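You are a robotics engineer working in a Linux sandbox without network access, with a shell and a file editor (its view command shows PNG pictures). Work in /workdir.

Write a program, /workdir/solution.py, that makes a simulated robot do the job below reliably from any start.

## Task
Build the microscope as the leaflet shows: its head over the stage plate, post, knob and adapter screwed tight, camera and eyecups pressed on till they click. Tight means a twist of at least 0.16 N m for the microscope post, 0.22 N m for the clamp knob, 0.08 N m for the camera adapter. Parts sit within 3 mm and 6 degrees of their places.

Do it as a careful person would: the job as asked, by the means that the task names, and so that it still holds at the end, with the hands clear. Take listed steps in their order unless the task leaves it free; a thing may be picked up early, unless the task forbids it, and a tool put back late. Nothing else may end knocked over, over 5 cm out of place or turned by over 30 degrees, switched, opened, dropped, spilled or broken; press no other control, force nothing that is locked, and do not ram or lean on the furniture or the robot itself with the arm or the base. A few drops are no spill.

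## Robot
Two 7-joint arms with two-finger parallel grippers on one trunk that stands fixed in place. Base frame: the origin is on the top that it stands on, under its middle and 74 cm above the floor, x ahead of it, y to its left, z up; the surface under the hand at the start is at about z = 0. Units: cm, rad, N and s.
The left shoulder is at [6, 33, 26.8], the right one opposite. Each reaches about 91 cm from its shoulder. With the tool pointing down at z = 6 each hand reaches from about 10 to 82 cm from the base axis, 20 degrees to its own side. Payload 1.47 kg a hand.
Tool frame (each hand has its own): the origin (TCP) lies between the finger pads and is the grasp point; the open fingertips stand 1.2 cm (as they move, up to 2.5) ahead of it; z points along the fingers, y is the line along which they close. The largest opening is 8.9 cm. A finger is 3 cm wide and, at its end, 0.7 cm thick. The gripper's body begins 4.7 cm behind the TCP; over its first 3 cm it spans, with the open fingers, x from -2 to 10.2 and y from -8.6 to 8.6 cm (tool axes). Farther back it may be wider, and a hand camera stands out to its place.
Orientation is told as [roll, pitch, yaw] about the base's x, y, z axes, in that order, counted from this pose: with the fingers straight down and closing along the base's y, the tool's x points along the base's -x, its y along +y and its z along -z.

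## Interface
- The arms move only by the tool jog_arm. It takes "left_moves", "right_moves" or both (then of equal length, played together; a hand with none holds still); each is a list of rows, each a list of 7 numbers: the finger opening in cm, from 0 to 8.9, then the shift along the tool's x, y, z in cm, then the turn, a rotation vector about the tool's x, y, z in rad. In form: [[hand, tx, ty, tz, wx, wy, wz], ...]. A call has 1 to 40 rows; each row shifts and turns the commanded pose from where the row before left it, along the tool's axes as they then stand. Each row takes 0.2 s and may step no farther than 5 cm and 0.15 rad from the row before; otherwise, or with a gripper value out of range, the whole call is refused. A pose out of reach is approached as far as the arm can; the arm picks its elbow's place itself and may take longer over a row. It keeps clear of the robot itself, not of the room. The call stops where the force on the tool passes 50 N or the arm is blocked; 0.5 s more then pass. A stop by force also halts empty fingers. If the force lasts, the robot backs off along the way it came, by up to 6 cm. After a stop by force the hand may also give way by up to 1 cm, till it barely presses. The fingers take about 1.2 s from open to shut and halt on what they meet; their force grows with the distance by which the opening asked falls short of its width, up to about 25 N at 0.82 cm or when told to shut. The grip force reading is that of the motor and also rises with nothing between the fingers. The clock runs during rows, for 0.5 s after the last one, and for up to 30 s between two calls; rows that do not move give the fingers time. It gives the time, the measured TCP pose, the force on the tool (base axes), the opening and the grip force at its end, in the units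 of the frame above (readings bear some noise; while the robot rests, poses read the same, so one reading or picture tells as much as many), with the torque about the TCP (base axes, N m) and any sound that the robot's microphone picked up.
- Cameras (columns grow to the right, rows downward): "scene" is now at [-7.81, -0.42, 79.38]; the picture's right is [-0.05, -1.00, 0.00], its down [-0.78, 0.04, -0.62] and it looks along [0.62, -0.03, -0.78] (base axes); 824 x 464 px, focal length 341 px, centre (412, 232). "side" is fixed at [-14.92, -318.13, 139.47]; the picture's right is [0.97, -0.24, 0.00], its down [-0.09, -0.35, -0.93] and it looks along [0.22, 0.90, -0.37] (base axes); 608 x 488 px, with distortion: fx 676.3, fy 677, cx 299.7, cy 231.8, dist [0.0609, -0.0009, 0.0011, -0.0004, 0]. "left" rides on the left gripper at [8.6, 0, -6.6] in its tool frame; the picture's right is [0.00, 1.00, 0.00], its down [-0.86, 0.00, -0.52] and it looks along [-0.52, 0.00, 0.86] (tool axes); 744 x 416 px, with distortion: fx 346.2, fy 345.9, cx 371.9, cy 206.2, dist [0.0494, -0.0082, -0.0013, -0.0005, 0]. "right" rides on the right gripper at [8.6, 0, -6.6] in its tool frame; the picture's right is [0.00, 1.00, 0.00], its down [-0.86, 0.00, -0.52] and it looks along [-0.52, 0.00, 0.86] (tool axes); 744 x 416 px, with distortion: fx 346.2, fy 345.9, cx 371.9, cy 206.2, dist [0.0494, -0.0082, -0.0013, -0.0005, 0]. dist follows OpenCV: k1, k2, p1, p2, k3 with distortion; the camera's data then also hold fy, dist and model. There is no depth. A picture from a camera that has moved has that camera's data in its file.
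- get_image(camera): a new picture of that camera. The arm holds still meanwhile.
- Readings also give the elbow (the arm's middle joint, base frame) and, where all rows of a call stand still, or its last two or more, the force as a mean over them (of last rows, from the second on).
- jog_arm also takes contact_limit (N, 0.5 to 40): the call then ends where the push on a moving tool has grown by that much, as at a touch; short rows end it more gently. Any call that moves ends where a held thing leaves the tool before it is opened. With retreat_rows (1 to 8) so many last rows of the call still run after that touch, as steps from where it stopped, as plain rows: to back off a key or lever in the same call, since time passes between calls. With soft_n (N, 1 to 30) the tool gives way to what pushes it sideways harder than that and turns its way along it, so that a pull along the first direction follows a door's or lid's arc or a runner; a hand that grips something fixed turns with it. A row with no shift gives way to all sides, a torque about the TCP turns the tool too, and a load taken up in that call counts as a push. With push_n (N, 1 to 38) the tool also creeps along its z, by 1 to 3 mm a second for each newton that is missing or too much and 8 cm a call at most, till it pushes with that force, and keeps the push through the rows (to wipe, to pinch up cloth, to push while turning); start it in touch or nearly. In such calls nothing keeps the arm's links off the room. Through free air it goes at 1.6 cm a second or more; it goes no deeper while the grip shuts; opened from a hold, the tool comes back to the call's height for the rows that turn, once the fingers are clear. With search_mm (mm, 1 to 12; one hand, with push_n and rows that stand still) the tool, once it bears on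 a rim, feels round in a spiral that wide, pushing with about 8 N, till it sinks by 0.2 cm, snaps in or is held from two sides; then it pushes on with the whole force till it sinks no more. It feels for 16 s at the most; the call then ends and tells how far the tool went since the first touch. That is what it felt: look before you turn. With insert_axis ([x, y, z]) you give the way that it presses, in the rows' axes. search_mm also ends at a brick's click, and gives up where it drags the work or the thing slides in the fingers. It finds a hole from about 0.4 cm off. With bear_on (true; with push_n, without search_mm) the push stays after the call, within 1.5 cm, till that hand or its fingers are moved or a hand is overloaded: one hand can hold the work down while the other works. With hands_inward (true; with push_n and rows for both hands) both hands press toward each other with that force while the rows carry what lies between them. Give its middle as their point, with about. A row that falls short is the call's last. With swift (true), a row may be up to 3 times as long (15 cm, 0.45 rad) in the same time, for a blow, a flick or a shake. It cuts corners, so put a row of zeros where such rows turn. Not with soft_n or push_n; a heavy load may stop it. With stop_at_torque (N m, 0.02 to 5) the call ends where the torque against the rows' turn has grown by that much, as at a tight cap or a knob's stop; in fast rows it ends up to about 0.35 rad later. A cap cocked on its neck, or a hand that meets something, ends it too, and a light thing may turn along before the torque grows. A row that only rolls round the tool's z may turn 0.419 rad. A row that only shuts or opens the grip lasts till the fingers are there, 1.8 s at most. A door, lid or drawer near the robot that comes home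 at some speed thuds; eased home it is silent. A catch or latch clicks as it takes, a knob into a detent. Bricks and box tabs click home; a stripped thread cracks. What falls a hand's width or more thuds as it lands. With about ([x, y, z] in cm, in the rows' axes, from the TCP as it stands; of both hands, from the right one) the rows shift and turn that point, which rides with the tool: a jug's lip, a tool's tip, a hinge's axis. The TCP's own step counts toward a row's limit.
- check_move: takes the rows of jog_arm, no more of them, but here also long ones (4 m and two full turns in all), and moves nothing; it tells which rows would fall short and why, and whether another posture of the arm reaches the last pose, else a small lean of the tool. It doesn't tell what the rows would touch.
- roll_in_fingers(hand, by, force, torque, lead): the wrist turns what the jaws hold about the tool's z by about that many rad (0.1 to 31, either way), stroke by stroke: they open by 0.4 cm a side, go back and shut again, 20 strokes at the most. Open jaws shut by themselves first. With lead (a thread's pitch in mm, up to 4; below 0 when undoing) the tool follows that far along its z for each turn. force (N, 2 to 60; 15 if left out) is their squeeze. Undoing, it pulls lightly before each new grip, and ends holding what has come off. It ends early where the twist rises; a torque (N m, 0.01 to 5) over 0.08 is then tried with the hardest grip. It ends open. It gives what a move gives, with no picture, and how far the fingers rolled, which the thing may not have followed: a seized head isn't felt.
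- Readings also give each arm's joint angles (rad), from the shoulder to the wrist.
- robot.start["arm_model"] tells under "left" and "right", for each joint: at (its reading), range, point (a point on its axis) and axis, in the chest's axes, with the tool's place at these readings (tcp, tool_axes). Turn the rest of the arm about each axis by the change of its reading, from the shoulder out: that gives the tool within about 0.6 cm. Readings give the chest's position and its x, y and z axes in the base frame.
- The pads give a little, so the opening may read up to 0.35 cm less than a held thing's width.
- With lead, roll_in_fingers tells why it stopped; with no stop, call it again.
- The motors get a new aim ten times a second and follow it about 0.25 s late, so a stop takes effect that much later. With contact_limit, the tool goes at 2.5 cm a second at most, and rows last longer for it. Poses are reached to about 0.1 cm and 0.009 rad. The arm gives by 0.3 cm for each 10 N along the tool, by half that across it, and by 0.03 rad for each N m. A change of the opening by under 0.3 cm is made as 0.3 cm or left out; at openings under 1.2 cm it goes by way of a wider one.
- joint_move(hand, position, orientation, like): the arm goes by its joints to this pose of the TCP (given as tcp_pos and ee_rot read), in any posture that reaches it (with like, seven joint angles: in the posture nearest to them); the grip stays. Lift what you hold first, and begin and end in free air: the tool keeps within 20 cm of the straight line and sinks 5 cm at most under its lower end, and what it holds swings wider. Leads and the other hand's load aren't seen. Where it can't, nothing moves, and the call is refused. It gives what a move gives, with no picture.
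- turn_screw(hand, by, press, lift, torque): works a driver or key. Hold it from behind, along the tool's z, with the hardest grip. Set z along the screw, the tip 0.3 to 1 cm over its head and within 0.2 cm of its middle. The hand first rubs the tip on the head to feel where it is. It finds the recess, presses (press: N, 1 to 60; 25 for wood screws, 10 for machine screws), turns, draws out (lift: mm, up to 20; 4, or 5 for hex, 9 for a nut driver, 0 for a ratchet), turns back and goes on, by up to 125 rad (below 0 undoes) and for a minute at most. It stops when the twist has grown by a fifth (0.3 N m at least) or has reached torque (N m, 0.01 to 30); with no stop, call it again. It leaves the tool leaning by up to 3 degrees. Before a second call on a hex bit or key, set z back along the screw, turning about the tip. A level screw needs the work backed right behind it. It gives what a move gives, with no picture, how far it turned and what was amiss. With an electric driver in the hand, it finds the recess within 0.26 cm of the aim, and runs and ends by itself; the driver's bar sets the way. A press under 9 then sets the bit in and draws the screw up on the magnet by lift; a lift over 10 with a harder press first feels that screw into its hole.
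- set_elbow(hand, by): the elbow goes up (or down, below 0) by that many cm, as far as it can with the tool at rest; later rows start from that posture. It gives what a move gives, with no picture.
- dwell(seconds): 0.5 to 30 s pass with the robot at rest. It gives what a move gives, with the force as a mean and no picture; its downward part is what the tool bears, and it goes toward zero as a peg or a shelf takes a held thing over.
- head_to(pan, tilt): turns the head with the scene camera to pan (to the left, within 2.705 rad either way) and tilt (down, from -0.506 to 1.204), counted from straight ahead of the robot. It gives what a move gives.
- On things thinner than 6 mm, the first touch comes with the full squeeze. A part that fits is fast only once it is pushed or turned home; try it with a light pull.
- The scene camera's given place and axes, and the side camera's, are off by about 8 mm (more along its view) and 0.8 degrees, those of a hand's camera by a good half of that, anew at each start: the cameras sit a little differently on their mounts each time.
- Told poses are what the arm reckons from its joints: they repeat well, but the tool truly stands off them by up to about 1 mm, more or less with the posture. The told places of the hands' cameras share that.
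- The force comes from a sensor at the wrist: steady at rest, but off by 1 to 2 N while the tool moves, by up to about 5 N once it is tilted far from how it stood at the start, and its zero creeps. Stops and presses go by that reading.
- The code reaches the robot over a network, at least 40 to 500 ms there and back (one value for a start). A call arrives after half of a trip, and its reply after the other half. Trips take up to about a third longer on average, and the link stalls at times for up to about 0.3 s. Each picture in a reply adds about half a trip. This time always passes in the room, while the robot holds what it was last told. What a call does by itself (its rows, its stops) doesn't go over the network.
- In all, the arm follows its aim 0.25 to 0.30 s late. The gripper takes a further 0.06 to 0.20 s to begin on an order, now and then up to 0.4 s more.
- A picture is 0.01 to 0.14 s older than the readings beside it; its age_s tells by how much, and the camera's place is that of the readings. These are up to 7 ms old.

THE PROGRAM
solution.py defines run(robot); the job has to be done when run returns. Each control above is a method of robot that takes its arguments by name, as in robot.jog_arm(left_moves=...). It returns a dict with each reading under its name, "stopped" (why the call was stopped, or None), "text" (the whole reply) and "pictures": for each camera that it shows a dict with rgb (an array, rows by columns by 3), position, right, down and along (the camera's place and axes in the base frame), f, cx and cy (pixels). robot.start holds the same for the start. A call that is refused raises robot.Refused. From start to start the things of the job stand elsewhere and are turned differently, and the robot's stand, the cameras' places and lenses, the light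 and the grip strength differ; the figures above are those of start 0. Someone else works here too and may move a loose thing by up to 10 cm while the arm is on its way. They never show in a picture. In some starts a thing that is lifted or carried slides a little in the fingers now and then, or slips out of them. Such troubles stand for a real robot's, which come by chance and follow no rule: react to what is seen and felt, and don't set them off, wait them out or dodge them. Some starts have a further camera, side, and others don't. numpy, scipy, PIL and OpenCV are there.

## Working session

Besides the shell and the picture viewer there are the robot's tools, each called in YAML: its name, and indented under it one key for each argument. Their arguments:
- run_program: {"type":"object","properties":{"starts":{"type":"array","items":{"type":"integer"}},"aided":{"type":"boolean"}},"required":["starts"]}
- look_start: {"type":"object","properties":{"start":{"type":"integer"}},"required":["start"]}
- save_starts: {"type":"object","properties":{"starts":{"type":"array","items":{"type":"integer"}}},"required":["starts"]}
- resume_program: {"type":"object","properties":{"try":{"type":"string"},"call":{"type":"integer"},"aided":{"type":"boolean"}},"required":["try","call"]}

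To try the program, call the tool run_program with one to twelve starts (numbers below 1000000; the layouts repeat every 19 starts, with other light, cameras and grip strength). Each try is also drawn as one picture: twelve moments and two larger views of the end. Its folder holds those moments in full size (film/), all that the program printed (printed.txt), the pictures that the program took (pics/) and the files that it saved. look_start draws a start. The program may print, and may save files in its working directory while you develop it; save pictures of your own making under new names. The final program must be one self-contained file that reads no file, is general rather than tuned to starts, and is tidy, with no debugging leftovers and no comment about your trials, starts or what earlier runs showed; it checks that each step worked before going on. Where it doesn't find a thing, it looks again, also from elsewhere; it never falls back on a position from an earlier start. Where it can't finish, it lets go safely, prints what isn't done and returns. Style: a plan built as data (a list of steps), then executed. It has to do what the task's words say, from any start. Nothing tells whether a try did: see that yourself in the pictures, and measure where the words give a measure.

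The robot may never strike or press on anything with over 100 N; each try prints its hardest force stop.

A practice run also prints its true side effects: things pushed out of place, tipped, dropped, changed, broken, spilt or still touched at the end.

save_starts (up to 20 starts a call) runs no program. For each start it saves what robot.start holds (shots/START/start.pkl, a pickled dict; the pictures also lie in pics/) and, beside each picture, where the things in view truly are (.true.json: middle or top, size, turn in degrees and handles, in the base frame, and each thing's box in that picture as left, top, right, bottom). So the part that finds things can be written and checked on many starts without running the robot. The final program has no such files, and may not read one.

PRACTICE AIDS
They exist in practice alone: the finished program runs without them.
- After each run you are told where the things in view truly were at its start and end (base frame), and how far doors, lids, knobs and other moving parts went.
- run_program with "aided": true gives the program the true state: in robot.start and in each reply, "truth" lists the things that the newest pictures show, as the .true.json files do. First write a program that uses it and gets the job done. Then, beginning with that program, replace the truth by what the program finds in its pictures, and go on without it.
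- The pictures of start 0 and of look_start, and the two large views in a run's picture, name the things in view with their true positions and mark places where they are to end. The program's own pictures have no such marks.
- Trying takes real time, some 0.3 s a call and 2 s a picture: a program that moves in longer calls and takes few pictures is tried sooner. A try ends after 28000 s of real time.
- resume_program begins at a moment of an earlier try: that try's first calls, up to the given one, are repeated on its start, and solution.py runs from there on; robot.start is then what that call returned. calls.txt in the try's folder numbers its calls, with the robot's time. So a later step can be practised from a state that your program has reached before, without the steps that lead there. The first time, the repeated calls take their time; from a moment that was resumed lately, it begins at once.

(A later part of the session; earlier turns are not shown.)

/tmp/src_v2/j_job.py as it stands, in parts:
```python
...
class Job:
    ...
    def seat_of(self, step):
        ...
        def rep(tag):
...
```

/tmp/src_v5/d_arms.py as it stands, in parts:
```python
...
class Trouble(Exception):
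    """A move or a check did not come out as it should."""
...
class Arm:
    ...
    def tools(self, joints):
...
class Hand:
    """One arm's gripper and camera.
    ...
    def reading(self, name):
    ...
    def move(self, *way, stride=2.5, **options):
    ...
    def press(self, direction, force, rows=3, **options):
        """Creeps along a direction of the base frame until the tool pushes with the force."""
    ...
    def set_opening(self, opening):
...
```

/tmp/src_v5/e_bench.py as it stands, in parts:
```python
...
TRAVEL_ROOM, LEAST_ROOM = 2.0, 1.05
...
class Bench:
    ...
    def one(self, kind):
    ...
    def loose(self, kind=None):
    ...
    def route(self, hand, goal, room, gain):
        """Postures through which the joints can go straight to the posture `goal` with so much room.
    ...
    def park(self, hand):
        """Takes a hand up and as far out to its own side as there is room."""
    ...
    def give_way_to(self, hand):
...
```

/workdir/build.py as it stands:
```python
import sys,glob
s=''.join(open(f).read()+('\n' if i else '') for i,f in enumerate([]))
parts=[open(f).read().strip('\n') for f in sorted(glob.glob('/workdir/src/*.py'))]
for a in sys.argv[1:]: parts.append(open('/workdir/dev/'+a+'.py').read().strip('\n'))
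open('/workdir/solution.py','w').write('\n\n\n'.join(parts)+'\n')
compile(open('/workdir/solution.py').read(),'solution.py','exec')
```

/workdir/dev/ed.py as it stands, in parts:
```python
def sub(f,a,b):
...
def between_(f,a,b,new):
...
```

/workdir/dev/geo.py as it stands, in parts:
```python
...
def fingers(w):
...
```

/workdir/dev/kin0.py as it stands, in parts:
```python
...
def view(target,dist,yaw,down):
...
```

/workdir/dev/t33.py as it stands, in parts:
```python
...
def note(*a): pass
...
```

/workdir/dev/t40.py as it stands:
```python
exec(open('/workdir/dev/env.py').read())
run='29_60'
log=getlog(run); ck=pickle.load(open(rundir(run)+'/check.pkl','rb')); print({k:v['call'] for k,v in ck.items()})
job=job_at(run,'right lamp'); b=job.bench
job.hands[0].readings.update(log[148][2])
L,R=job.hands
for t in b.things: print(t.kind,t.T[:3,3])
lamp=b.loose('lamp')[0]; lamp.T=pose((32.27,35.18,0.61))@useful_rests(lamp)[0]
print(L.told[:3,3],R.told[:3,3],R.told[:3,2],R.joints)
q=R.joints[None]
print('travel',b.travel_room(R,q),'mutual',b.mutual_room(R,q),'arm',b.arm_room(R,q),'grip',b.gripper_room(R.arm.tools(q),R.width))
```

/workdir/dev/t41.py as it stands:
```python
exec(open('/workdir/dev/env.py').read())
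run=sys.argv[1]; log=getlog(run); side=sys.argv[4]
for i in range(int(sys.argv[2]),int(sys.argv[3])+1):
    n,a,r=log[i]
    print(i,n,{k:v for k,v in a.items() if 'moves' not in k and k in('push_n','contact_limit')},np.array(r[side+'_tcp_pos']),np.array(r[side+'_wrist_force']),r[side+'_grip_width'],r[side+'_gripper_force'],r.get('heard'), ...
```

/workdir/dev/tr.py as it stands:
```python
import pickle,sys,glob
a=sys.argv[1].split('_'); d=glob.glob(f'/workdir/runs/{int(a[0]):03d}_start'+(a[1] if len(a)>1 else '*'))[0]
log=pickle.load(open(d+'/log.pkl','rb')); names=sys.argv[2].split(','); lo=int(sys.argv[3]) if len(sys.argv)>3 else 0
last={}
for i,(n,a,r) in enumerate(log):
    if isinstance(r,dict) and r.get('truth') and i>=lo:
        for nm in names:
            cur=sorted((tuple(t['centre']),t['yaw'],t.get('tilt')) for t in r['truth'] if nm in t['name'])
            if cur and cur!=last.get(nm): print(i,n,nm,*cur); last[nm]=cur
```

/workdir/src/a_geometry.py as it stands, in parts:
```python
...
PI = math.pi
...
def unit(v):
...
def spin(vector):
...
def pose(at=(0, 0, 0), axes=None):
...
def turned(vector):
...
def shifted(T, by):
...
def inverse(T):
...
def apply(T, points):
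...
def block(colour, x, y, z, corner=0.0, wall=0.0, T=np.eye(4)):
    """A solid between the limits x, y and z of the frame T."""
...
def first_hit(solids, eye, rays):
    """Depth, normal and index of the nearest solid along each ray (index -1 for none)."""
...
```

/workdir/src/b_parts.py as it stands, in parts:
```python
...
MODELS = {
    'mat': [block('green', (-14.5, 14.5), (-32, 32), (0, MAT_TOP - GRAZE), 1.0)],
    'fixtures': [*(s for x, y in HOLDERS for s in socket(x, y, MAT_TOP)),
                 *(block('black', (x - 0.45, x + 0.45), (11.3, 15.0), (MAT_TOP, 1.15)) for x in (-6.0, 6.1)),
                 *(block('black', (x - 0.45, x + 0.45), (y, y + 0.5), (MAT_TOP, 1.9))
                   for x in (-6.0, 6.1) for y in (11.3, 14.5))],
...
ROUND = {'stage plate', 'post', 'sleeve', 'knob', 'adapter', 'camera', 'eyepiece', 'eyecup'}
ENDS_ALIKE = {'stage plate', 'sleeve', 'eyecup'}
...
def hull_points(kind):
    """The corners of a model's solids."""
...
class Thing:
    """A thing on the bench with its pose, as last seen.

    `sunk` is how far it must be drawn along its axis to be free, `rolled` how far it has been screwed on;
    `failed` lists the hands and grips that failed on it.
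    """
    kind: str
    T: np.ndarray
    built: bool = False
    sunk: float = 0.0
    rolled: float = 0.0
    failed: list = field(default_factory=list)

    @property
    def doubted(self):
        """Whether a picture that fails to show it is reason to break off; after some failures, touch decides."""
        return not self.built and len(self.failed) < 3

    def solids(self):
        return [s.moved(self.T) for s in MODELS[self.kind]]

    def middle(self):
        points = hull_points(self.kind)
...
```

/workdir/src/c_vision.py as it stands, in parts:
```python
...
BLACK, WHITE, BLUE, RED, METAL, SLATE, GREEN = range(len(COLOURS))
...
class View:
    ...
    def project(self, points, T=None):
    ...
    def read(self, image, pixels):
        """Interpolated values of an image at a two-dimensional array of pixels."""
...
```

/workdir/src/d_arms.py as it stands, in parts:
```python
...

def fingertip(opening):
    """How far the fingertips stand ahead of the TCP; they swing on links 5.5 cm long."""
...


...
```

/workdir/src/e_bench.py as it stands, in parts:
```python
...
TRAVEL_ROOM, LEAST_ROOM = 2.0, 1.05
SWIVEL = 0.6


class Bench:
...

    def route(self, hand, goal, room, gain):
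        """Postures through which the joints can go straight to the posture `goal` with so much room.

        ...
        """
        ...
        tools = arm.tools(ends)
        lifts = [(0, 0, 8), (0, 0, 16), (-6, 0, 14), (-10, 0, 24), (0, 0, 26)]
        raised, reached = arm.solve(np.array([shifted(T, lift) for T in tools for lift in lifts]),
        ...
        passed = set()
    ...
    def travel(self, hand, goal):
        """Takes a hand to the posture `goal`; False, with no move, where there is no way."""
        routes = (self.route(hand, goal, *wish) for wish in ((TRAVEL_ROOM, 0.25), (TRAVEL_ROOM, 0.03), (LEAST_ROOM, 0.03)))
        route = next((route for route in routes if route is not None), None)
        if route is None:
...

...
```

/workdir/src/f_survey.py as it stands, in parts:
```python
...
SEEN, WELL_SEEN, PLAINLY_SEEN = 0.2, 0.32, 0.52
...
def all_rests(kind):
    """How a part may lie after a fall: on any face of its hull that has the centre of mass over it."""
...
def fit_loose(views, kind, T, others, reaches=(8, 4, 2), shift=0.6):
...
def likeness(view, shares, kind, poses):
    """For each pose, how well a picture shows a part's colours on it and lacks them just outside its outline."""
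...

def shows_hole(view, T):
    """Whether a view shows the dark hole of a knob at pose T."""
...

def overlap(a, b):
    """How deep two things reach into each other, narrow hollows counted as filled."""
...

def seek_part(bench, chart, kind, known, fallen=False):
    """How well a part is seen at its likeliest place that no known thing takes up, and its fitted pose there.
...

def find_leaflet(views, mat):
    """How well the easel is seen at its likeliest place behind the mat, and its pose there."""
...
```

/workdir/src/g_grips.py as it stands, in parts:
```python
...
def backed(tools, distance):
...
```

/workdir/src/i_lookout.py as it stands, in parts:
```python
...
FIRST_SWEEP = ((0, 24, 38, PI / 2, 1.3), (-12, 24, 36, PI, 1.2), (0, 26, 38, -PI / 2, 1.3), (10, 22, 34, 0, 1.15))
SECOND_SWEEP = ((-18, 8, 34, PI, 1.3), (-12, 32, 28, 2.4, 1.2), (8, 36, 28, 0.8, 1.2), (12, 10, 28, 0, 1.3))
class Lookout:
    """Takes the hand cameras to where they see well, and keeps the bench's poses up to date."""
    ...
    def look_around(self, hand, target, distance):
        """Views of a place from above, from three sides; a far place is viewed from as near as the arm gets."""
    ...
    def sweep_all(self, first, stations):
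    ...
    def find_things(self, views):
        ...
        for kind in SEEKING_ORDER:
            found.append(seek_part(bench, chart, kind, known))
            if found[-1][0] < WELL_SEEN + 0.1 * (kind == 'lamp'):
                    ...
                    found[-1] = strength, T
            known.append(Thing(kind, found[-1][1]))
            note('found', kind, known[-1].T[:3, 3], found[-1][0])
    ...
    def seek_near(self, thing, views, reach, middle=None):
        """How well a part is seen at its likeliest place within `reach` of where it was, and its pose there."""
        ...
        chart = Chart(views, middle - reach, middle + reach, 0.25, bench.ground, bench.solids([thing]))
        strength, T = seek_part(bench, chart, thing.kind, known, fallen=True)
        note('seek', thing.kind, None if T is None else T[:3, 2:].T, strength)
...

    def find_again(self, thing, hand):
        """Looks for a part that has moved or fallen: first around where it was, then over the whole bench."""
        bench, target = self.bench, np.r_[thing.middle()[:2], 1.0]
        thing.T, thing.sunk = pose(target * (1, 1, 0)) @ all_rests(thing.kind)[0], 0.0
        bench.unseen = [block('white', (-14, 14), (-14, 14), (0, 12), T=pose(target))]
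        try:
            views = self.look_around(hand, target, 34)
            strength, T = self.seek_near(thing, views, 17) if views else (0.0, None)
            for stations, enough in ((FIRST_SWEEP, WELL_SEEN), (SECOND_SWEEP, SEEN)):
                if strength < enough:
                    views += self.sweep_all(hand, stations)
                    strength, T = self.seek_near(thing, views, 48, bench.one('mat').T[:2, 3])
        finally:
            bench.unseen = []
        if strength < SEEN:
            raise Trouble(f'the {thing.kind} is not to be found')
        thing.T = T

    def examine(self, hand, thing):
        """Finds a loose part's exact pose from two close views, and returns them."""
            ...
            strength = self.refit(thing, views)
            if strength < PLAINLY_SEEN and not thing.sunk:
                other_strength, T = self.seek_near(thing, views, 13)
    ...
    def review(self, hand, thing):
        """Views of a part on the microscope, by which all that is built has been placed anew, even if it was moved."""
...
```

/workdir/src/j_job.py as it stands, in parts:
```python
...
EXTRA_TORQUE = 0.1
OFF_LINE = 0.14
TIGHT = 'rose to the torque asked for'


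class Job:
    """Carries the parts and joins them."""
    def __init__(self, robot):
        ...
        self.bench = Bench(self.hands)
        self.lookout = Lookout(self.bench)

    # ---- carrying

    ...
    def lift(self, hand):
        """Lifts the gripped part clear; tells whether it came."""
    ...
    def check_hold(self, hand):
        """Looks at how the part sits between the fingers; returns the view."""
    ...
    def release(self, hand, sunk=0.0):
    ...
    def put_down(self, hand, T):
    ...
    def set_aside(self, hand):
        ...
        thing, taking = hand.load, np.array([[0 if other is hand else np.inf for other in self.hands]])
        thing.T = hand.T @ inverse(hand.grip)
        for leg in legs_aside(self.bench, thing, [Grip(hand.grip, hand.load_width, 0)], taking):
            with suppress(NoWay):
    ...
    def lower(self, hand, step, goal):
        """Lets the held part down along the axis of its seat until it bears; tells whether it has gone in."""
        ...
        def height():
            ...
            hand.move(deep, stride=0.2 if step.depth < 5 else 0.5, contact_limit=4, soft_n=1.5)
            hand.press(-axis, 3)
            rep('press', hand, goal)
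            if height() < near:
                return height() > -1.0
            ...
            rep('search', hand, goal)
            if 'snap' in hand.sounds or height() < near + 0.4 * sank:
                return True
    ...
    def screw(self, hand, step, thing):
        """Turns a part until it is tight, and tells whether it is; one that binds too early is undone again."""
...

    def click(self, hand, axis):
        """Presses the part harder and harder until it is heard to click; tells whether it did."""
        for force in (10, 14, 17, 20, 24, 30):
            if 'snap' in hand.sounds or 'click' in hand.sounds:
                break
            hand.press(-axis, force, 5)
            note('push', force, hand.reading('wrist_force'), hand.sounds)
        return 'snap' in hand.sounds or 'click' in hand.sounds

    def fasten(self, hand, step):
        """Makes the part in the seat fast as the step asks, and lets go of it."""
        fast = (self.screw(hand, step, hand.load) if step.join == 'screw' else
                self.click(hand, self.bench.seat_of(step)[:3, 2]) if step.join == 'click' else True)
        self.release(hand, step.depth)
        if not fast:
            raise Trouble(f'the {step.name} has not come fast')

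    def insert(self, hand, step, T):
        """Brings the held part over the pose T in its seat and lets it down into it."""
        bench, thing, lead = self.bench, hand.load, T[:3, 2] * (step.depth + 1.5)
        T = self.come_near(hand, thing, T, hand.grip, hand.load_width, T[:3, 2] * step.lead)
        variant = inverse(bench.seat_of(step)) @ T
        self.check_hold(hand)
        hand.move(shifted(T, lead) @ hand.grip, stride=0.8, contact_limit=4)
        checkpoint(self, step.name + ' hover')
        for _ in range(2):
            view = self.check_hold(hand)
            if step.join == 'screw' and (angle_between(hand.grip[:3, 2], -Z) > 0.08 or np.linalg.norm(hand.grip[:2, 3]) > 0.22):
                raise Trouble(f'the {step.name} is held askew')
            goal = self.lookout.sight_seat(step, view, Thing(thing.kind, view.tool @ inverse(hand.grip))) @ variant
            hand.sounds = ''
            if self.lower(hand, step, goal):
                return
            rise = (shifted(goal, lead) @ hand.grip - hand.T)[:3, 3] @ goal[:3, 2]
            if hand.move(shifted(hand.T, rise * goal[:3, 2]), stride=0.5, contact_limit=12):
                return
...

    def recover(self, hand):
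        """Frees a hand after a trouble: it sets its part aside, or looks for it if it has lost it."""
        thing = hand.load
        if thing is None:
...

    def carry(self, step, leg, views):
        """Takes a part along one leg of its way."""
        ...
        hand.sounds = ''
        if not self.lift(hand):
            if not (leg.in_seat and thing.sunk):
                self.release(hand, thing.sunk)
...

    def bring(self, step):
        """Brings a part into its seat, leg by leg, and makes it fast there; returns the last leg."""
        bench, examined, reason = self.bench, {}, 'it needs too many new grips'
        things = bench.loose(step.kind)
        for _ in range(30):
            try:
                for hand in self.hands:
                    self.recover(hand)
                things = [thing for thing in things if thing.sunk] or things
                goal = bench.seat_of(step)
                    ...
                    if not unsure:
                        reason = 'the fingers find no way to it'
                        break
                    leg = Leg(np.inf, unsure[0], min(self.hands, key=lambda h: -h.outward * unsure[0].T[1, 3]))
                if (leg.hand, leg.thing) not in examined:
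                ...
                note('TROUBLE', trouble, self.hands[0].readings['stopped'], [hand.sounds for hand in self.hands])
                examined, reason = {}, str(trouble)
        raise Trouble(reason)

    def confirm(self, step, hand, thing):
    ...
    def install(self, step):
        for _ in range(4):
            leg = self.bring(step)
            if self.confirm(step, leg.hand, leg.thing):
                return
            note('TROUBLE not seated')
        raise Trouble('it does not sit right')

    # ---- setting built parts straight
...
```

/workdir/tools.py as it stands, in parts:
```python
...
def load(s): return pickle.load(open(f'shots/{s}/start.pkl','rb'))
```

View /workdir/pics/m1.png

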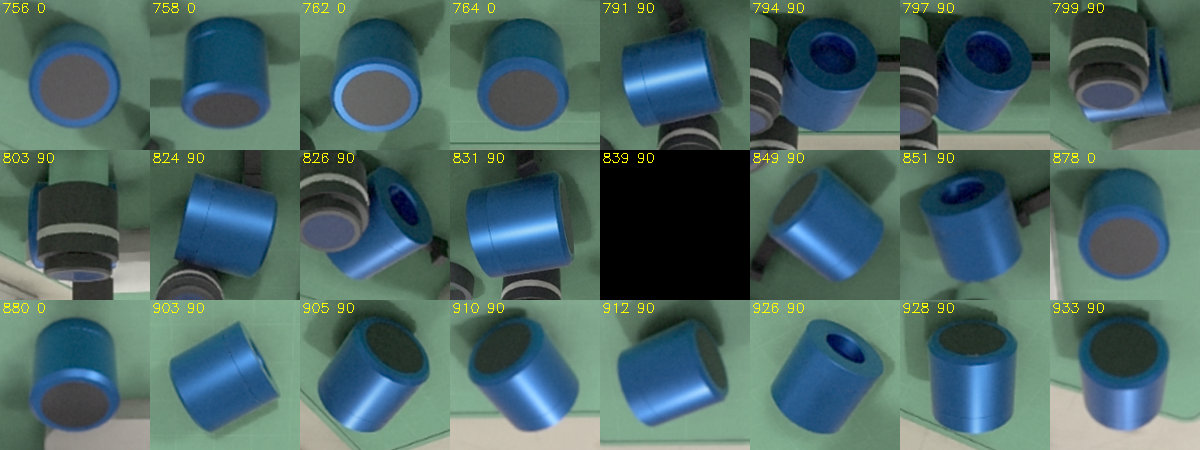

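```bash
cd /workdir && cp -r src /tmp/src_v6 && cat dev/ed.py && sed -n 61,80p src/c_vision.py && cat > /tmp/e1.py <<'EOF'
exec(open('dev/ed.py').read())
# --- things
sub('b_parts.py','''    `failed` lists the hands and grips that failed on it.
''','''    `failed` lists the hands and grips that failed on it, and `dropped` tells whether it has ever left the fingers.
''')
sub('b_parts.py','''    failed: list = field(default_factory=list)
''','''    failed: list = field(default_factory=list)
    dropped: bool = False

    @property
    def upset(self):
        """Whether it may lie in any way, and no longer as it was laid out."""
        return self.dropped or len(self.failed) > 1
''')
# --- ends
between_('f_survey.py','def shows_hole(','def overlap(','''def shows_mark(view, kind, T, others):
    """1 where a view shows the dark hole under a knob, or the grey disc on a camera, at pose T; -1 where it is missing."""
    end = T if kind == 'knob' else T @ pose(3.8 * Z, spin(X * PI))
    sight = end[:3, 3] - view.eye
    if unit(sight) @ end[:3, 2] < 0.3 or first_hit(others, view.eye, unit(sight)[None])[0] < np.linalg.norm(sight):
        return 0
    rings = view.project(apply(end, [[spin(Z * k * PI / 4) @ X * radius for k in range(8)] for radius in (0.15, 1.15)]))
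    middle, face = view.read(view.rgb, rings)[..., 0].mean(1)
    marked = middle < 0.55 * face if kind == 'knob' else view.read(view.colour[BLUE], rings[1]).mean() < 0.5
    return 1 if marked else -1


def right_end_up(thing, views, others):
    """A part's pose, or that pose turned end for end if the part is round and the views show it so."""
    kind, body = thing.kind, max(MODELS[thing.kind], key=lambda s: s.half.prod()).T
    poses = [thing.T, thing.T @ body @ turned(X * PI) @ inverse(body)]
    if kind in ENDS_ALIKE:
        return max(poses, key=lambda T: T[2, 2])
    if kind in ('knob', 'camera') and (thing.upset or thing.T[2, 2] < 0.95):
        return max(poses, key=lambda T: sum(shows_mark(view, kind, T, others) for view in views) + 0.5 * T[2, 2])
    if kind not in ROUND or thing.T[2, 2] > 0.95:
        return thing.T
    fits = [fit_loose(views, kind, T, others) for T in poses]
    worth = [strength * sum(likeness(view, view.colour, kind, T[None])[0] for view in views) for T, strength in fits]
    return fits[1][0] if worth[1] > 1.05 * worth[0] else thing.T


''')
sub('f_survey.py','''def find_leaflet(''','''def find_part(bench, chart, kind, known, upset=False):
    """Seeks a part as it was laid out, and in any pose if that fails or it is known to be upset."""
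    laid = (-1.0, None) if upset else seek_part(bench, chart, kind, known, False)
    if laid[0] >= WELL_SEEN + 0.1 * (kind == 'lamp'):
        return laid
    fallen = seek_part(bench, chart, kind, known, True)
    return fallen if fallen[0] > laid[0] + 0.08 else laid


def find_leaflet(''')
sub('f_survey.py','known, fallen=False):','known, fallen):')
between_('i_lookout.py',"            found.append(seek_part(bench, chart, kind, known))","            known.append(Thing(kind, found[-1][1]))","""            found.append(find_part(bench, chart, kind, known))
""")
sub('i_lookout.py','seek_part(bench, chart, thing.kind, known, fallen=True)','find_part(bench, chart, thing.kind, known, thing.upset)')
sub('i_lookout.py','if strength < PLAINLY_SEEN and not thing.sunk:','if strength < (PLAINLY_SEEN if thing.upset else WELL_SEEN) and not thing.sunk:')
between_('i_lookout.py','    def find_again(','    def examine(','''    def find_again(self, thing, hand):
        """Looks for a part that has moved or fallen: first around where it was, then twice over the whole bench."""
        bench, target, was = self.bench, np.r_[thing.middle()[:2], 1.0], thing.T
        bench.unseen = [block('white', (-14, 14), (-14, 14), (0, 12), T=pose(target)), *(thing.solids() if thing.sunk else ())]
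        thing.T = pose(target * (1, 1, 0)) @ all_rests(thing.kind)[0]
        try:
            views = self.look_around(hand, target, 34)
            strength, T = self.seek_near(thing, views, 17) if views else (0.0, None)
            for stations, enough in ((FIRST_SWEEP, WELL_SEEN), (SECOND_SWEEP, SEEN)):
                if strength < enough:
                    views += self.sweep_all(hand, stations)
                    strength, T = self.seek_near(thing, views, 48, bench.one('mat').T[:2, 3])
        finally:
            bench.unseen, thing.T = [], was if thing.sunk else thing.T
        if strength < SEEN:
            raise Lost(f'the {thing.kind} is not to be found')
        thing.T, thing.sunk = T, 0.0

''')
sub('d_arms.py','''def fingertip(''','''class Lost(Trouble):
    """A part is nowhere to be seen."""


def fingertip(''')
# --- routes
sub('e_bench.py','def route(self, hand, goal, room, gain):','def route(self, hand, goal, room, gain, detours=()):')
sub('e_bench.py','(-10, 0, 24), (0, 0, 26)]','(-10, 0, 24), (0, 0, 26), *detours]')
sub('e_bench.py',"""        routes = (self.route(hand, goal, *wish) for wish in ((TRAVEL_ROOM, 0.25), (TRAVEL_ROOM, 0.03), (LEAST_ROOM, 0.03)))
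""","""        wishes = ((TRAVEL_ROOM, 0.25), (TRAVEL_ROOM, 0.03), (LEAST_ROOM, 0.03), (LEAST_ROOM, 0.03, DETOURS))
        routes = (self.route(hand, goal, *wish) for wish in wishes)
""")
sub('e_bench.py','SWIVEL = 0.6\n','SWIVEL = 0.6\nDETOURS = tuple(product((2, 12), (-14, 14), (3, 14)))\n')
sub('j_job.py','''            thing.T = hand.T @ inverse(hand.grip)
            hand.move(shifted(hand.T, 4 * Z)''','''            thing.T, thing.sunk, thing.dropped = hand.T @ inverse(hand.grip), 0.0, True
            hand.move(shifted(hand.T, 4 * Z)''')
EOF
python3 /tmp/e1.py && cat >> dev/t40.py <<'EOF'
import time
def fake(s,q,splits=3): print('swing',s.arm.tools(q)[0][:3,3]); s.readings[s.side+'_joint angles']=q
Hand.swing_to=fake; t0=time.time(); b.park(R); print(time.time()-t0)
EOF
python3 dev/t40.py | tail -8
```

```text
def sub(f,a,b):
    f='/workdir/src/'+f if not f.startswith(('/','dev')) else f
    s=open(f).read(); assert s.count(a)==1,(f,s.count(a),a); open(f,'w').write(s.replace(a,b))
def between_(f,a,b,new):
    f='/workdir/src/'+f; s=open(f).read(); i=s.index(a); j=s.index(b,i) if b else len(s); open(f,'w').write(s[:i]+new+s[j:])

    def on_level(self, pixels, z):
        rays = self.rays(pixels)
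        return self.eye + rays * ((z - self.eye[2]) / rays[:, 2])[:, None]

    def render(self, solids):
        """The index of the solid that each pixel shows (-1 for none), worked out coarsely."""
        u, v = np.meshgrid(np.arange(2, self.size[0], 4), np.arange(2, self.size[1], 4))
        index = first_hit(solids, self.eye, self.rays(np.stack([u, v], -1)))[2].reshape(u.shape)
        return cv2.resize(index.astype(np.int16), tuple(self.size), interpolation=cv2.INTER_NEAREST)

    def unexplained(self, solids):
        """Each colour's share, faded where one of the solids accounts for it."""
        due = np.array([COLOURS.index(s.colour) for s in solids] + [-1])[self.render(solids)]
        return self.colour * np.float32([1 - 0.75 * np.isin(due, (c, *TAKEN_FOR.get(c, ()))) for c in range(len(COLOURS))])

    def inside(self, pixels, margin=3):
        return ((pixels > margin) & (pixels < self.size - 1 - margin)).all(-1)

    def read(self, image, pixels):
eyecup [53.25 21.49  0.74]
eyecup [61.5  21.45  0.75]
[32.99 39.97 41.97] [31.89 34.68 10.02] [ 0.23  0.16 -0.96] [ 1.26  0.86 -0.03  1.21 -0.19  0.84  0.87]
travel [2.4] mutual [2.4] arm [4.41] grip [3.]
swing [43.85 20.62 13.  ]
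swing [ 54.74 -17.82  35.8 ]
swing [ 33. -50.  42.]
1.1515181064605713
```

```bash
cd /workdir && cat > dev/t43.py <<'EOF'
exec(open('/workdir/dev/env.py').read())
for d in sorted(glob.glob('runs/02[5-9]_*')):
    log=pickle.load(open(d+'/log.pkl','rb')); out=[]; 
    for i,(n,a,r) in enumerate(log):
        if n=='jog_arm' and a.get('push_n')==10:
            side='left' if 'left_moves' in a else 'right'; p0=np.array(log[i-1][2][side+'_tcp_pos']); j=i; tr=[]
            while log[j][1].get('push_n'): tr.append(np.linalg.norm(np.array(log[j][2][side+'_tcp_pos'])-p0)); j+=1
            out.append(f"w{log[i][2][side+'_grip_width']:.1f} F{log[j-1][1]['push_n']} "+'/'.join('%.2f'%t for t in tr[-2:]))
    if out: print(d[5:],' | '.join(out))
EOF
python3 dev/t43.py
```

```text
025_start38 w3.9 F17 0.12/0.21 | w3.3 F20 0.56/0.72 | w3.3 F17 0.38/0.52
025_start39 w4.0 F20 0.11/0.32 | w3.3 F24 0.59/0.81 | w3.3 F14 0.12/0.22
026_start42 w4.0 F20 0.09/0.16 | w3.3 F14 0.21/0.44 | w3.3 F20 0.62/0.74
026_start43 w4.0 F17 0.09/0.18 | w3.3 F17 0.35/0.52 | w3.3 F20 0.39/0.57
026_start44 w4.0 F17 0.07/0.34 | w3.3 F20 0.63/0.80 | w3.3 F17 0.23/0.38
026_start45 w4.0 F20 0.12/0.20 | w3.3 F17 0.41/0.53 | w3.4 F17 0.22/0.37
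026_start46 w4.0 F24 1.06/2.33 | w3.3 F17 0.46/0.60 | w3.3 F17 0.30/0.39
027_start47 w4.0 F17 0.09/0.14 | w3.3 F17 0.35/0.45 | w3.5 F17 0.32/0.45
027_start48 w4.0 F20 0.08/0.16 | w3.3 F20 0.49/0.67 | w3.3 F20 0.34/0.49
027_start50 w4.0 F20 0.12/0.18 | w3.3 F17 0.32/0.48 | w3.3 F17 0.24/0.34
027_start51 w4.0 F20 0.14/0.89 | w3.4 F17 0.29/0.41 | w3.3 F24 0.94/1.14
029_start55 w4.0 F30 1.88/3.18
```

```bash
cd /workdir && cat > /tmp/e2.py <<'EOF'
exec(open('dev/ed.py').read())
between_('j_job.py','    def click(','    def insert(','''    def click(self, hand, axis):
        """Presses harder and harder until a click is heard or the fingers slide; tells whether it has clicked."""
        start = hand.T
        for force in (10, 14, 17, 20, 24, 30):
            if hand.heard_click or (start - hand.T)[:3, 3] @ axis > 1.0:
                break
            hand.press(-axis, force, 5)
            note('push', force, hand.reading('wrist_force'), hand.sounds)
        return hand.heard_click

    def push_on_top(self, hand, thing):
        """Presses a part that stands in its seat with the fingertips on its top; tells whether it has clicked."""
        axis, top = thing.T[:3, 2], apply(thing.T, hull_points(thing.kind)[:, 2].max() * Z)
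        hand.set_opening(PUSHING_WIDTH)
        tip = (-1.5 * np.clip(5 * axis @ hand.T[:3, 0], -1, 1), 0, fingertip(PUSHING_WIDTH))
        touching = shifted(hand.T, top - apply(hand.T, tip))
        clicked = False
        if not hand.move(shifted(touching, 1.2 * axis), stride=1.0, contact_limit=4):
            hand.move(shifted(touching, -0.5 * axis), stride=0.2, contact_limit=4)
            clicked = self.click(hand, axis)
        hand.move(shifted(touching, 2 * axis), backed(shifted(touching, 2 * axis), 4), stride=1.2)
        return clicked

    def fasten(self, hand, step, stuck):
        """Makes the part in the seat fast as the step asks, and lets go of it; it is `stuck` if it has borne a pull."""
        thing, seat = hand.load, self.bench.seat_of(step)
        fast = self.screw(hand, step, thing) if step.join == 'screw' else step.join == 'set' or stuck or self.click(hand, seat[:3, 2])
        self.release(hand, step.depth)
        if not fast and step.join == 'click':
            thing.T = seat @ pose(step.catch * Z)
            fast = self.push_on_top(hand, thing)
        if not fast:
            raise Trouble(f'the {step.name} has not come fast')

''')
sub('j_job.py',"if 'snap' in hand.sounds or height()","if hand.heard_click or height()")
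sub('j_job.py',"OFF_LINE = 0.14\n","OFF_LINE = 0.14\nPUSHING_WIDTH = 2.2\n")
between_('j_job.py','''        if not self.lift(hand):
            if not (leg.in_seat''','    def bring(','''        stuck = not self.lift(hand)
        if stuck and not (leg.in_seat and thing.sunk):
            self.release(hand, thing.sunk)
            raise Trouble(f'the {thing.kind} does not come free')
        if not stuck:
            self.check_hold(hand)
            if not leg.in_seat:
                return self.put_down(hand, leg.T)
            self.insert(hand, step, leg.T)
        self.fasten(hand, step, stuck)

''')
sub('d_arms.py','''    @property
    def told(self):''','''    @property
    def heard_click(self):
        return 'snap' in self.sounds or 'click' in self.sounds

    @property
    def told(self):''')
sub('j_job.py','''        bench, examined, reason = self.bench, {}, 'it needs too many new grips'
''','''        bench, examined, troubles = self.bench, {}, []
''')
sub('j_job.py','''                        reason = 'the fingers find no way to it'
                        break
''','''                        raise Lost('the fingers find no way to it')
''')
sub('j_job.py','''                examined, reason = {}, str(trouble)
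        raise Trouble(reason)
''','''                examined, troubles = {}, [*troubles, trouble]
                if sum(isinstance(earlier, Lost) for earlier in troubles) == 3:
                    break
        raise troubles[-1] if troubles else Trouble('it needs too many new grips')
''')
sub('d_arms.py','"""A part is nowhere to be seen."""','"""A part is nowhere to be seen, or lies where no hand can take it."""')
EOF
python3 /tmp/e2.py; cat dev/resume.py; cat > dev/weak.py <<'EOF'
_click=Job.click
def _weak(s,hand,axis):
    if hand.load: hand.press(-axis,8,5); return hand.heard_click
    return _click(s,hand,axis)
Job.click=_weak
EOF
```

```text
# usage: python3 dev/resume.py RUN CHECKPOINT [main file]; builds a solution.py that goes on from that checkpoint
from env import *
import base64,subprocess,zlib
run,name=sys.argv[1:3]; d=rundir(run)
state=pickle.load(open(d+'/check.pkl','rb'))[name]
start=pickle.load(open(d+'/log.pkl','rb'))[0][2]
if os.path.exists(d+'/origin.pkl'): start,offset=pickle.load(open(d+'/origin.pkl','rb'))
else: offset=0
log=pickle.load(open(d+'/log.pkl','rb'))
refused=sum(isinstance(r,str) for n,a,r in log[:state['call']+1])
call=state['call']+offset
blob=base64.b64encode(zlib.compress(pickle.dumps((state,{k:v for k,v in start.items() if k!='pictures'},call)))).decode()
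body=open('dev/'+sys.argv[3]+'.py').read() if len(sys.argv)>3 else '''def go(job,name):
    for step in PLAN:
        if PLAN.index(step)>=[s.name for s in PLAN].index(name.replace(' hover','')):
            checkpoint(job,step.name); (job.install if isinstance(step,Step) else job.straighten)(step)
    job.finish()
'''
open('dev/main_resume.py','w').write(f'''import base64,zlib,pickle
{body}
def run(robot):
    state,start,call=pickle.loads(zlib.decompress(base64.b64decode({blob!r})))
    pickle.dump((start,call),open('origin.pkl','wb'))
    go(restore(robot,state,start),{name!r})
''')
subprocess.run(['python3','build.py','main_resume','rec'])
print(os.path.basename(d),'call',call,'refused before',refused,'t',state['readings']['t'])
```

```bash
cd /workdir && python3 dev/resume.py 29_55 camera && python3 build.py main_resume weak rec
```

```text
029_start55 call 617 refused before 0 t 1438.5
```

resume_program:
  try: "029_start55"
  call: 617
  aided: true

```text
start 55: the program ran to its end; ended at 2048 s after 301 calls; force stops 0; side effects: none; picture: runs/030_start55/film.png
truly, at the start (base frame, cm): stage plate middle [48.2, 22.7, 1.1], turned 168.0 degrees; spot lamp middle [69.3, -26.7, 1.1], turned 94.0 degrees; spot lamp middle [59.1, -31.8, 1.5], turned 175.0 degrees; spacer sleeve middle [55.8, -23.5, 6.2], turned 1.0 degrees; focus arm middle [45.9, -23.5, 3.7], turned 90.0 degrees; microscope head middle [39.7, -39.7, 6.6], turned 52.0 degrees; eyepiece middle [41.5, 11.5, 3.2], turned 90.0 degrees; eyepiece middle [48.0, 11.5, 3.2], turned 90.0 degrees; microscope post middle [51.3, 5.1, 2.4], turned 90.0 degrees; clamp knob middle [69.9, -7.6, 1.0], turned 166.0 degrees; eyecup middle [54.0, 10.9, 1.5], turned 99.0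 degrees; eyecup middle [61.5, 11.5, 1.5], turned 90.0 degrees; camera adapter middle [54.9, 21.8, 2.6], turned -84.0 degrees; microscope camera middle [64.5, 19.9, 2.6], turned -22.0 degrees; microscope base middle [51.5, -8.0, 2.2], turned 90.0 degrees; work tray middle [51.5, -8.0, 1.1], turned 90.0 degrees
truly, at the end (base frame, cm): stage plate middle [52.0, -8.1, 2.7], turned 138.0 degrees; spot lamp middle [52.0, -3.1, 6.1], turned -90.0 degrees; spot lamp middle [52.0, -13.0, 6.1], turned 90.0 degrees; spacer sleeve middle [43.6, -8.0, 7.8], turned -20.0 degrees; focus arm middle [48.4, -8.1, 16.3], turned 90.0 degrees; microscope head middle [54.1, -8.1, 17.0], turned 88.0 degrees; eyepiece middle [59.2, -11.4, 22.4], turned 121.0 degrees; eyepiece middle [59.3, -5.2, 22.3], turned 127.0 degrees; microscope post middle [43.6, -8.1, 11.4], turned 33.0 degrees; clamp knob middle [43.6, -8.1, 20.2], turned 155.0 degrees; eyecup middle [61.3, -11.4, 24.2], turned 149.0 degrees; eyecup middle [61.2, -5.3, 24.2], turned 81.0 degrees; camera adapter middle [51.9, -8.1, 21.8], turned -99.0 degrees; microscope camera middle [51.9, -8.1, 24.8], turned -89.0 degrees; microscope leaflet middle [22.4, -0.7, 13.3], turned 99.0 degrees; microscope base middle [51.4, -8.0, 2.2], turned 90.0 degrees
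ring
    raise Lost('the fingers find no way to it')
<run_path>.Lost: the fingers find no way to it

cpu 95
```

```bash
cd /workdir && python3 dev/n.py 30_55 -a | grep -v 'load\|there\|descent\|lifted\|width\|sight\|refit' | cut -c1-170 | awk '/== right eyepiece t/{s=1} /== left eyecup t/{s=0} /== left eyepiece t/{s=1} !s' | head -70
```

```text
[0] == camera t 1438.50
[0] leg camera 0.51 left 0 0.00 [52.08 -8.07 22.95] True
[4] leg camera 0.51 left 0 0.00 [52.08 -8.07 22.95] True
[17] == camera hover t 1465.90
[19] above [-0.06 -0.04 1.12] [-2.2 -0.6 -0.5] 3.96
[21] press [-0.11 -0.01 0.5 ] [-2.4 -0.8 -0.3] 3.96
[22] search [ 0.02 -0.43 0.33] [-8.5 2.8 10.1] 3.96
[29] push 10 [-3. 0.2 9.2]
[30] push 14 [-3.9 0.7 14.8]
[31] push 17 [-4.4 1.2 16.7]
[32] HEARD snap
[32] push 20 [-4.6 1.5 19.6] snap
[37] microscope [[ 0. -0.02 -0.02 -0.05 -0.14 0. ] / [-0.01 -0.02 0. -0.1 0.05 0.01] / [ 0.02 -0.02 -0.01 0.01 0.11 4.37]] 0.60
[37] seated camera [0.04 0.03 0.01] [ 0.26 -0.36 0. ] 0.64
[124] == left eyecup t 1684.20
[124] leg eyecup 2.10 left 7 1.25 [60.73 -4.82 23.67] True
[131] leg eyecup 2.12 left 7 1.25 [60.73 -4.82 23.67] True
[146] == left eyecup hover t 1725.30
[148] above the force on the tool changed by as much as was asked; the commanded pose now lies on the row's line [-0.01 -0.1 1.45] [-2.1 0.5 0.1] 3.31
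[150] press [-0.02 -0.16 1.12] [ 1.5 -0.6 2.1] 3.31
[151] search [ 0.34 -0.29 0.42] [2.6 0. 6.1] 3.31
[158] push 10 [ 7. -1.3 6.1]
[159] HEARD snap
[159] push 14 [10.5 -1.7 8.4] snap
[164] microscope [[-0.05 -0.04 0.05 -0.08 -0.02 -0.23] / [ 0.03 0.01 -0.01 -0.06 -0.05 0.23] / [ 0.05 -0.01 -0. -0.03 -0.29 2.63]] 0.57
[164] seated left eyecup [-0.02 0.01 0.03] [-0.37 -0.87 0. ] 0.56
[164] == right eyecup t 1771.50
[164] leg eyecup 2.40 right 5 1.10 [ 60.9 -10.54 23.74] True
[172] leg eyecup 2.47 right 5 1.10 [ 60.9 -10.54 23.74] True
[186] == right eyecup hover t 1814.60
[188] above [-0.02 0.04 1.02] [-0.4 0.5 -0.8] 3.31
[190] press [0.04 0.11 0.2 ] [2.9 0.1 1.2] 3.31
[197] push 10 [ 4.6 -0.1 5.8]
[198] push 14 [ 8.3 -1. 10.4]
[199] TROUBLE the right eyecup has not come fast None ['snap', '']
[199] leg eyecup 1.35 right 7 1.25 [ 60.9 -10.54 23.74] True
[208] seek eyecup [[-0. 0.94 0.35] / [55.27 -1.65 3.69]] 0.25
[228] seek eyecup [[ -0.98 0.18 0.03] / [ 33.36 -14.14 1.74]] 0.18
[250] seek eyecup [[ 0.88 -0.33 -0.35] / [ 31.5 -14.6 2.84]] 0.21
[257] seek eyecup [[ -0.01 -0. 1. ] / [ 25.91 -17.86 0.04]] 0.03
[264] seek eyecup [[ 0.97 -0.23 -0.07] / [ 31.89 -13.92 1.7 ]] 0.25
[283] seek eyecup [[ 0.95 -0.29 -0.06] / [ 31.98 -13.83 2.12]] 0.30
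[283] TROUBLE the eyecup is not seen clearly None ['snap', '']
[283] leg eyecup inf
[290] seek eyecup [[ 0.9 -0.36 -0.22] / [ 31.95 -13.71 2.22]] 0.20
[290] leg eyecup inf
[290] TROUBLE the fingers find no way to it None ['snap', '']
[290] leg eyecup inf
[295] seek eyecup [[ -0.94 0.33 0.06] / [ 33.35 -14.53 1.97]] 0.21
[295] leg eyecup inf
[295] TROUBLE the fingers find no way to it None ['snap', '']
[295] leg eyecup inf
[301] seek eyecup [[ -1. 0.04 0.06] / [ 33.48 -13.77 1.73]] 0.14
[301] leg eyecup inf
[301] TROUBLE the fingers find no way to it None ['snap', '']
[301] ep.name); (job.install if isinstance(step,Step) else job.straighten)(step) / ~~~~~~~~~~~~~~~~~~~~~~~~~~~~~~~~~~~~~~~~~~~~~~~~~~~~~~~~~~^^^^^^ / File "solution.py", 
```

```bash
cd /workdir && python3 dev/t41.py 30_55 186 200 right; python3 dev/n.py 30_55 199 212 -a | cut -c1-170; python3 dev/tr.py 30_55 eyecup 186 | cut -c1-150 | head -14;  python3 dev/n.py 30_55 15 22 -a | cut -c1-170
```

```text
186 jog_arm {'contact_limit': 4} [ 63.76 -10.6   28.01] [-0.2  0.5 -1. ] 2.74 28.2 None 
[199] TROUBLE the right eyecup has not come fast None ['snap', '']
[199] leg eyecup 1.35 right 7 1.25 [ 60.9 -10.54 23.74] True
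[203] refit eyecup [-0.26 -0.52 -0.05] up [-0.75 -0.02 0.66] 0.15
[208] seek eyecup [[-0. 0.94 0.35] / [55.27 -1.65 3.69]] 0.25
186 jog_arm eyecup ((61.0, -4.4, 24.2), 86.0, 45) ((62.8, -10.3, 25.7), 151.0, 55)
187 get_image eyecup ((61.0, -4.4, 24.2), 86.0, 45) ((62.8, -10.4, 25.7), 149.0, 57)
188 jog_arm eyecup ((61.0, -4.4, 24.2), 86.0, 45) ((62.2, -10.6, 24.9), 149.0, 57)
189 jog_arm eyecup ((61.0, -4.6, 24.2), 85.0, 45) ((61.6, -10.7, 24.4), 148.0, 57)
190 jog_arm eyecup ((61.0, -4.7, 24.2), 84.0, 45) ((61.5, -10.8, 24.4), 149.0, 56)
191 jog_arm eyecup ((61.1, -4.8, 24.2), 84.0, 45) ((61.4, -10.8, 24.4), 149.0, 56)
192 jog_arm eyecup ((61.1, -4.8, 24.2), 84.0, 45) ((61.5, -10.8, 24.2), 153.0, 47)
196 jog_arm eyecup ((61.1, -4.8, 24.2), 84.0, 45) ((61.3, -11.0, 24.3), 149.0, 46)
197 jog_arm eyecup ((61.2, -5.0, 24.2), 82.0, 45) ((61.3, -11.3, 24.3), 150.0, 47)
198 jog_arm eyecup ((61.2, -11.5, 24.3), 149.0, 47) ((61.2, -5.3, 24.2), 81.0, 45)
199 jog_arm eyecup ((61.2, -5.3, 24.2), 81.0, 45) ((61.3, -11.4, 24.2), 149.0, 48)
[16] load fits 0.46 [0.46 0.46 0.45 0.31 0.26]
[16] load camera [ 0. -0. 0.] [ 0. 0. -0.] sight 0.09 0.46
[17] == camera hover t 1465.90
[18] load fits 0.46 [0.46 0.45 0.45 0.29 0.26]
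[18] load camera [0. 0. 0.] [ 0. -0. -0.] sight 0.09 0.46
[18] sight [ 0.02 -0.02 0.02] 0.50
[18] sight [ 0.04 -0.01 0.04] 0.58
[19] above [-0.06 -0.04 1.12] [-2.2 -0.6 -0.5] 3.96
[21] press [-0.11 -0.01 0.5 ] [-2.4 -0.8 -0.3] 3.96
[22] search [ 0.02 -0.43 0.33] [-8.5 2.8 10.1] 3.96Traceback (most recent call last):
  File "/workdir/dev/t41.py", line 5, in <module>
    print(i,n,{k:v for k,v in a.items() if 'moves' not in k and k in('push_n','contact_limit')},np.array(r[side+'_tcp_pos']),np.array(r[side+'_wrist_force']),r[side+'_grip_width'],r[side+'_gripper_force'],r.get('heard'),(r['stopped'] or '')[:150])
                                                                                                         ~^^^^^^^^^^^^^^^^^
KeyError: 'right_tcp_pos'
```

```bash
cd /workdir && python3 dev/t41.py 30_55 19 24 left; python3 dev/tr.py 30_55 'microscope camera' 17 | cut -c1-150 | head -8; python3 dev/tr.py 30_55 'microscope head' 17 | cut -c1-150 | head -6; grep -h 'search' runs/02[5-9]_*/notes.txt | wc -l; for r in runs/02[5-7]_*; do awk '/ == .* t /{s=$3" "$4} /\] search/{printf "%s; ", s}' $r/notes.txt; done
```

```text
19 jog_arm {'contact_limit': 4} [52.14 -8.11 27.07] [-2.2 -0.6 -0.5] 3.96 24.6 None 
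20 jog_arm {'contact_limit': 4} [52.12 -8.09 26.7 ] [-2.3 -0.7  0.6] 3.96 24.5 None stopped in row 5 (left hand): the force on the tool changed by as much as was asked; the commanded pose now lies on the row's line, as far along as th
21 jog_arm {'push_n': 3} [52.09 -8.12 26.45] [-2.4 -0.8 -0.3] 3.96 25.0 None 
22 jog_arm {'push_n': 8} [52.48 -8.33 26.28] [-8.5  2.8 10.1] 3.96 24.1 None 
23 jog_arm {'push_n': 8} [52.5  -8.32 26.28] [-6.5  1.6  6.1] 3.96 24.4 None 
24 jog_arm {} [52.46 -8.31 26.27] [-1.7 -0.5  0.2] 5.36 0.1 None 
17 jog_arm microscope camera ((52.0, -8.2, 27.0), -84.0, 2)
19 jog_arm microscope camera ((52.1, -8.1, 25.8), -84.0, 2)
20 jog_arm microscope camera ((52.1, -8.1, 25.4), -84.0, 2)
21 jog_arm microscope camera ((52.1, -8.1, 25.2), -84.0, 2)
22 jog_arm microscope camera ((52.5, -8.3, 25.1), -84.0, 1)
24 jog_arm microscope camera ((52.1, -8.2, 24.9), -85.0, 0)
30 jog_arm microscope camera ((52.1, -8.2, 24.9), -85.0, 1)
32 jog_arm microscope camera ((52.1, -8.2, 24.8), -85.0, 0)
17 jog_arm microscope head ((54.3, -8.2, 17.0), 88.0, 0)
22 jog_arm microscope head ((54.4, -8.1, 17.0), 92.0, 3)
24 jog_arm microscope head ((54.3, -8.1, 17.0), 92.0, 0)
105 jog_arm microscope head ((54.3, -8.0, 17.0), 92.0, 0)
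106 jog_arm microscope head ((54.3, -8.1, 17.0), 92.0, 0)
118 jog_arm microscope head ((54.3, -8.1, 17.0), 91.0, 0)
45
right lamp; post hover; sleeve hover; head hover; camera adapter; left lamp; post hover; left lamp; right lamp; sleeve hover; camera adapter; post hover; right eyecup; right lamp; sleeve hover; focus arm; head hover; left lamp; left lamp; right lamp; sleeve hover; right lamp; sleeve hover; focus arm; focus arm; focus arm; focus arm; head hover; right lamp; left lamp; right lamp; right lamp; right eyecup; left lamp; right lamp; head hover; camera hover; 
```

```bash
cd /workdir && cat > /tmp/e3.py <<'EOF'
exec(open('dev/ed.py').read())
sub('j_job.py','''            hand.press(-axis, 3)
            rep('press', hand, goal)
''','''            for _ in range(4):
                before = height()
                hand.press(-axis, 3)
                rep('press', hand, goal)
                if not near <= height() < before - 0.05:
                    break
''')
sub('j_job.py','''        self.lookout = Lookout(self.bench)
''','''        self.lookout = Lookout(self.bench)
        self.joining = None  # the hand that has begun to join a part and has not finished
''')
sub('j_job.py','''            hand.sounds = ''
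            if self.lower(''','''            hand.sounds, self.joining = '', hand
            if self.lower(''')
sub('j_job.py','''            raise Trouble(f'the {step.name} has not come fast')

''','''            raise Trouble(f'the {step.name} has not come fast')
        self.joining = None

''')
sub('j_job.py','''    def recover(self, hand):
        """Frees a hand after a trouble: it sets its part aside, or looks for it if it has lost it."""
''','''    def free(self, hand):
        """Frees a hand after a trouble: it sets its part aside, or looks for it if it has lost it."""
''')
sub('j_job.py','''    def carry(self''','''    def recover(self, step):
        """Frees both hands and, if a joint has failed, looks at how far the microscope has given way."""
        bench = self.bench
        for hand in self.hands:
            self.free(hand)
        hand, self.joining = self.joining, None
        if hand:
            was = bench.seat_of(step)
            bench.give_way_to(hand)
            self.lookout.review(hand, bench.built[step.host])
            for thing in bench.loose(step.kind):
                if thing.sunk:
                    thing.T = bench.seat_of(step) @ inverse(was) @ thing.T

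    def carry(self''')
sub('j_job.py','''                for hand in self.hands:
                    self.recover(hand)
''','''                self.recover(step)
''')
EOF
python3 /tmp/e3.py; sed -i 's/    print(i,n,/    if n!="get_image": print(i,n,/' dev/t41.py; python3 build.py rec
```

```text
(no output)
```

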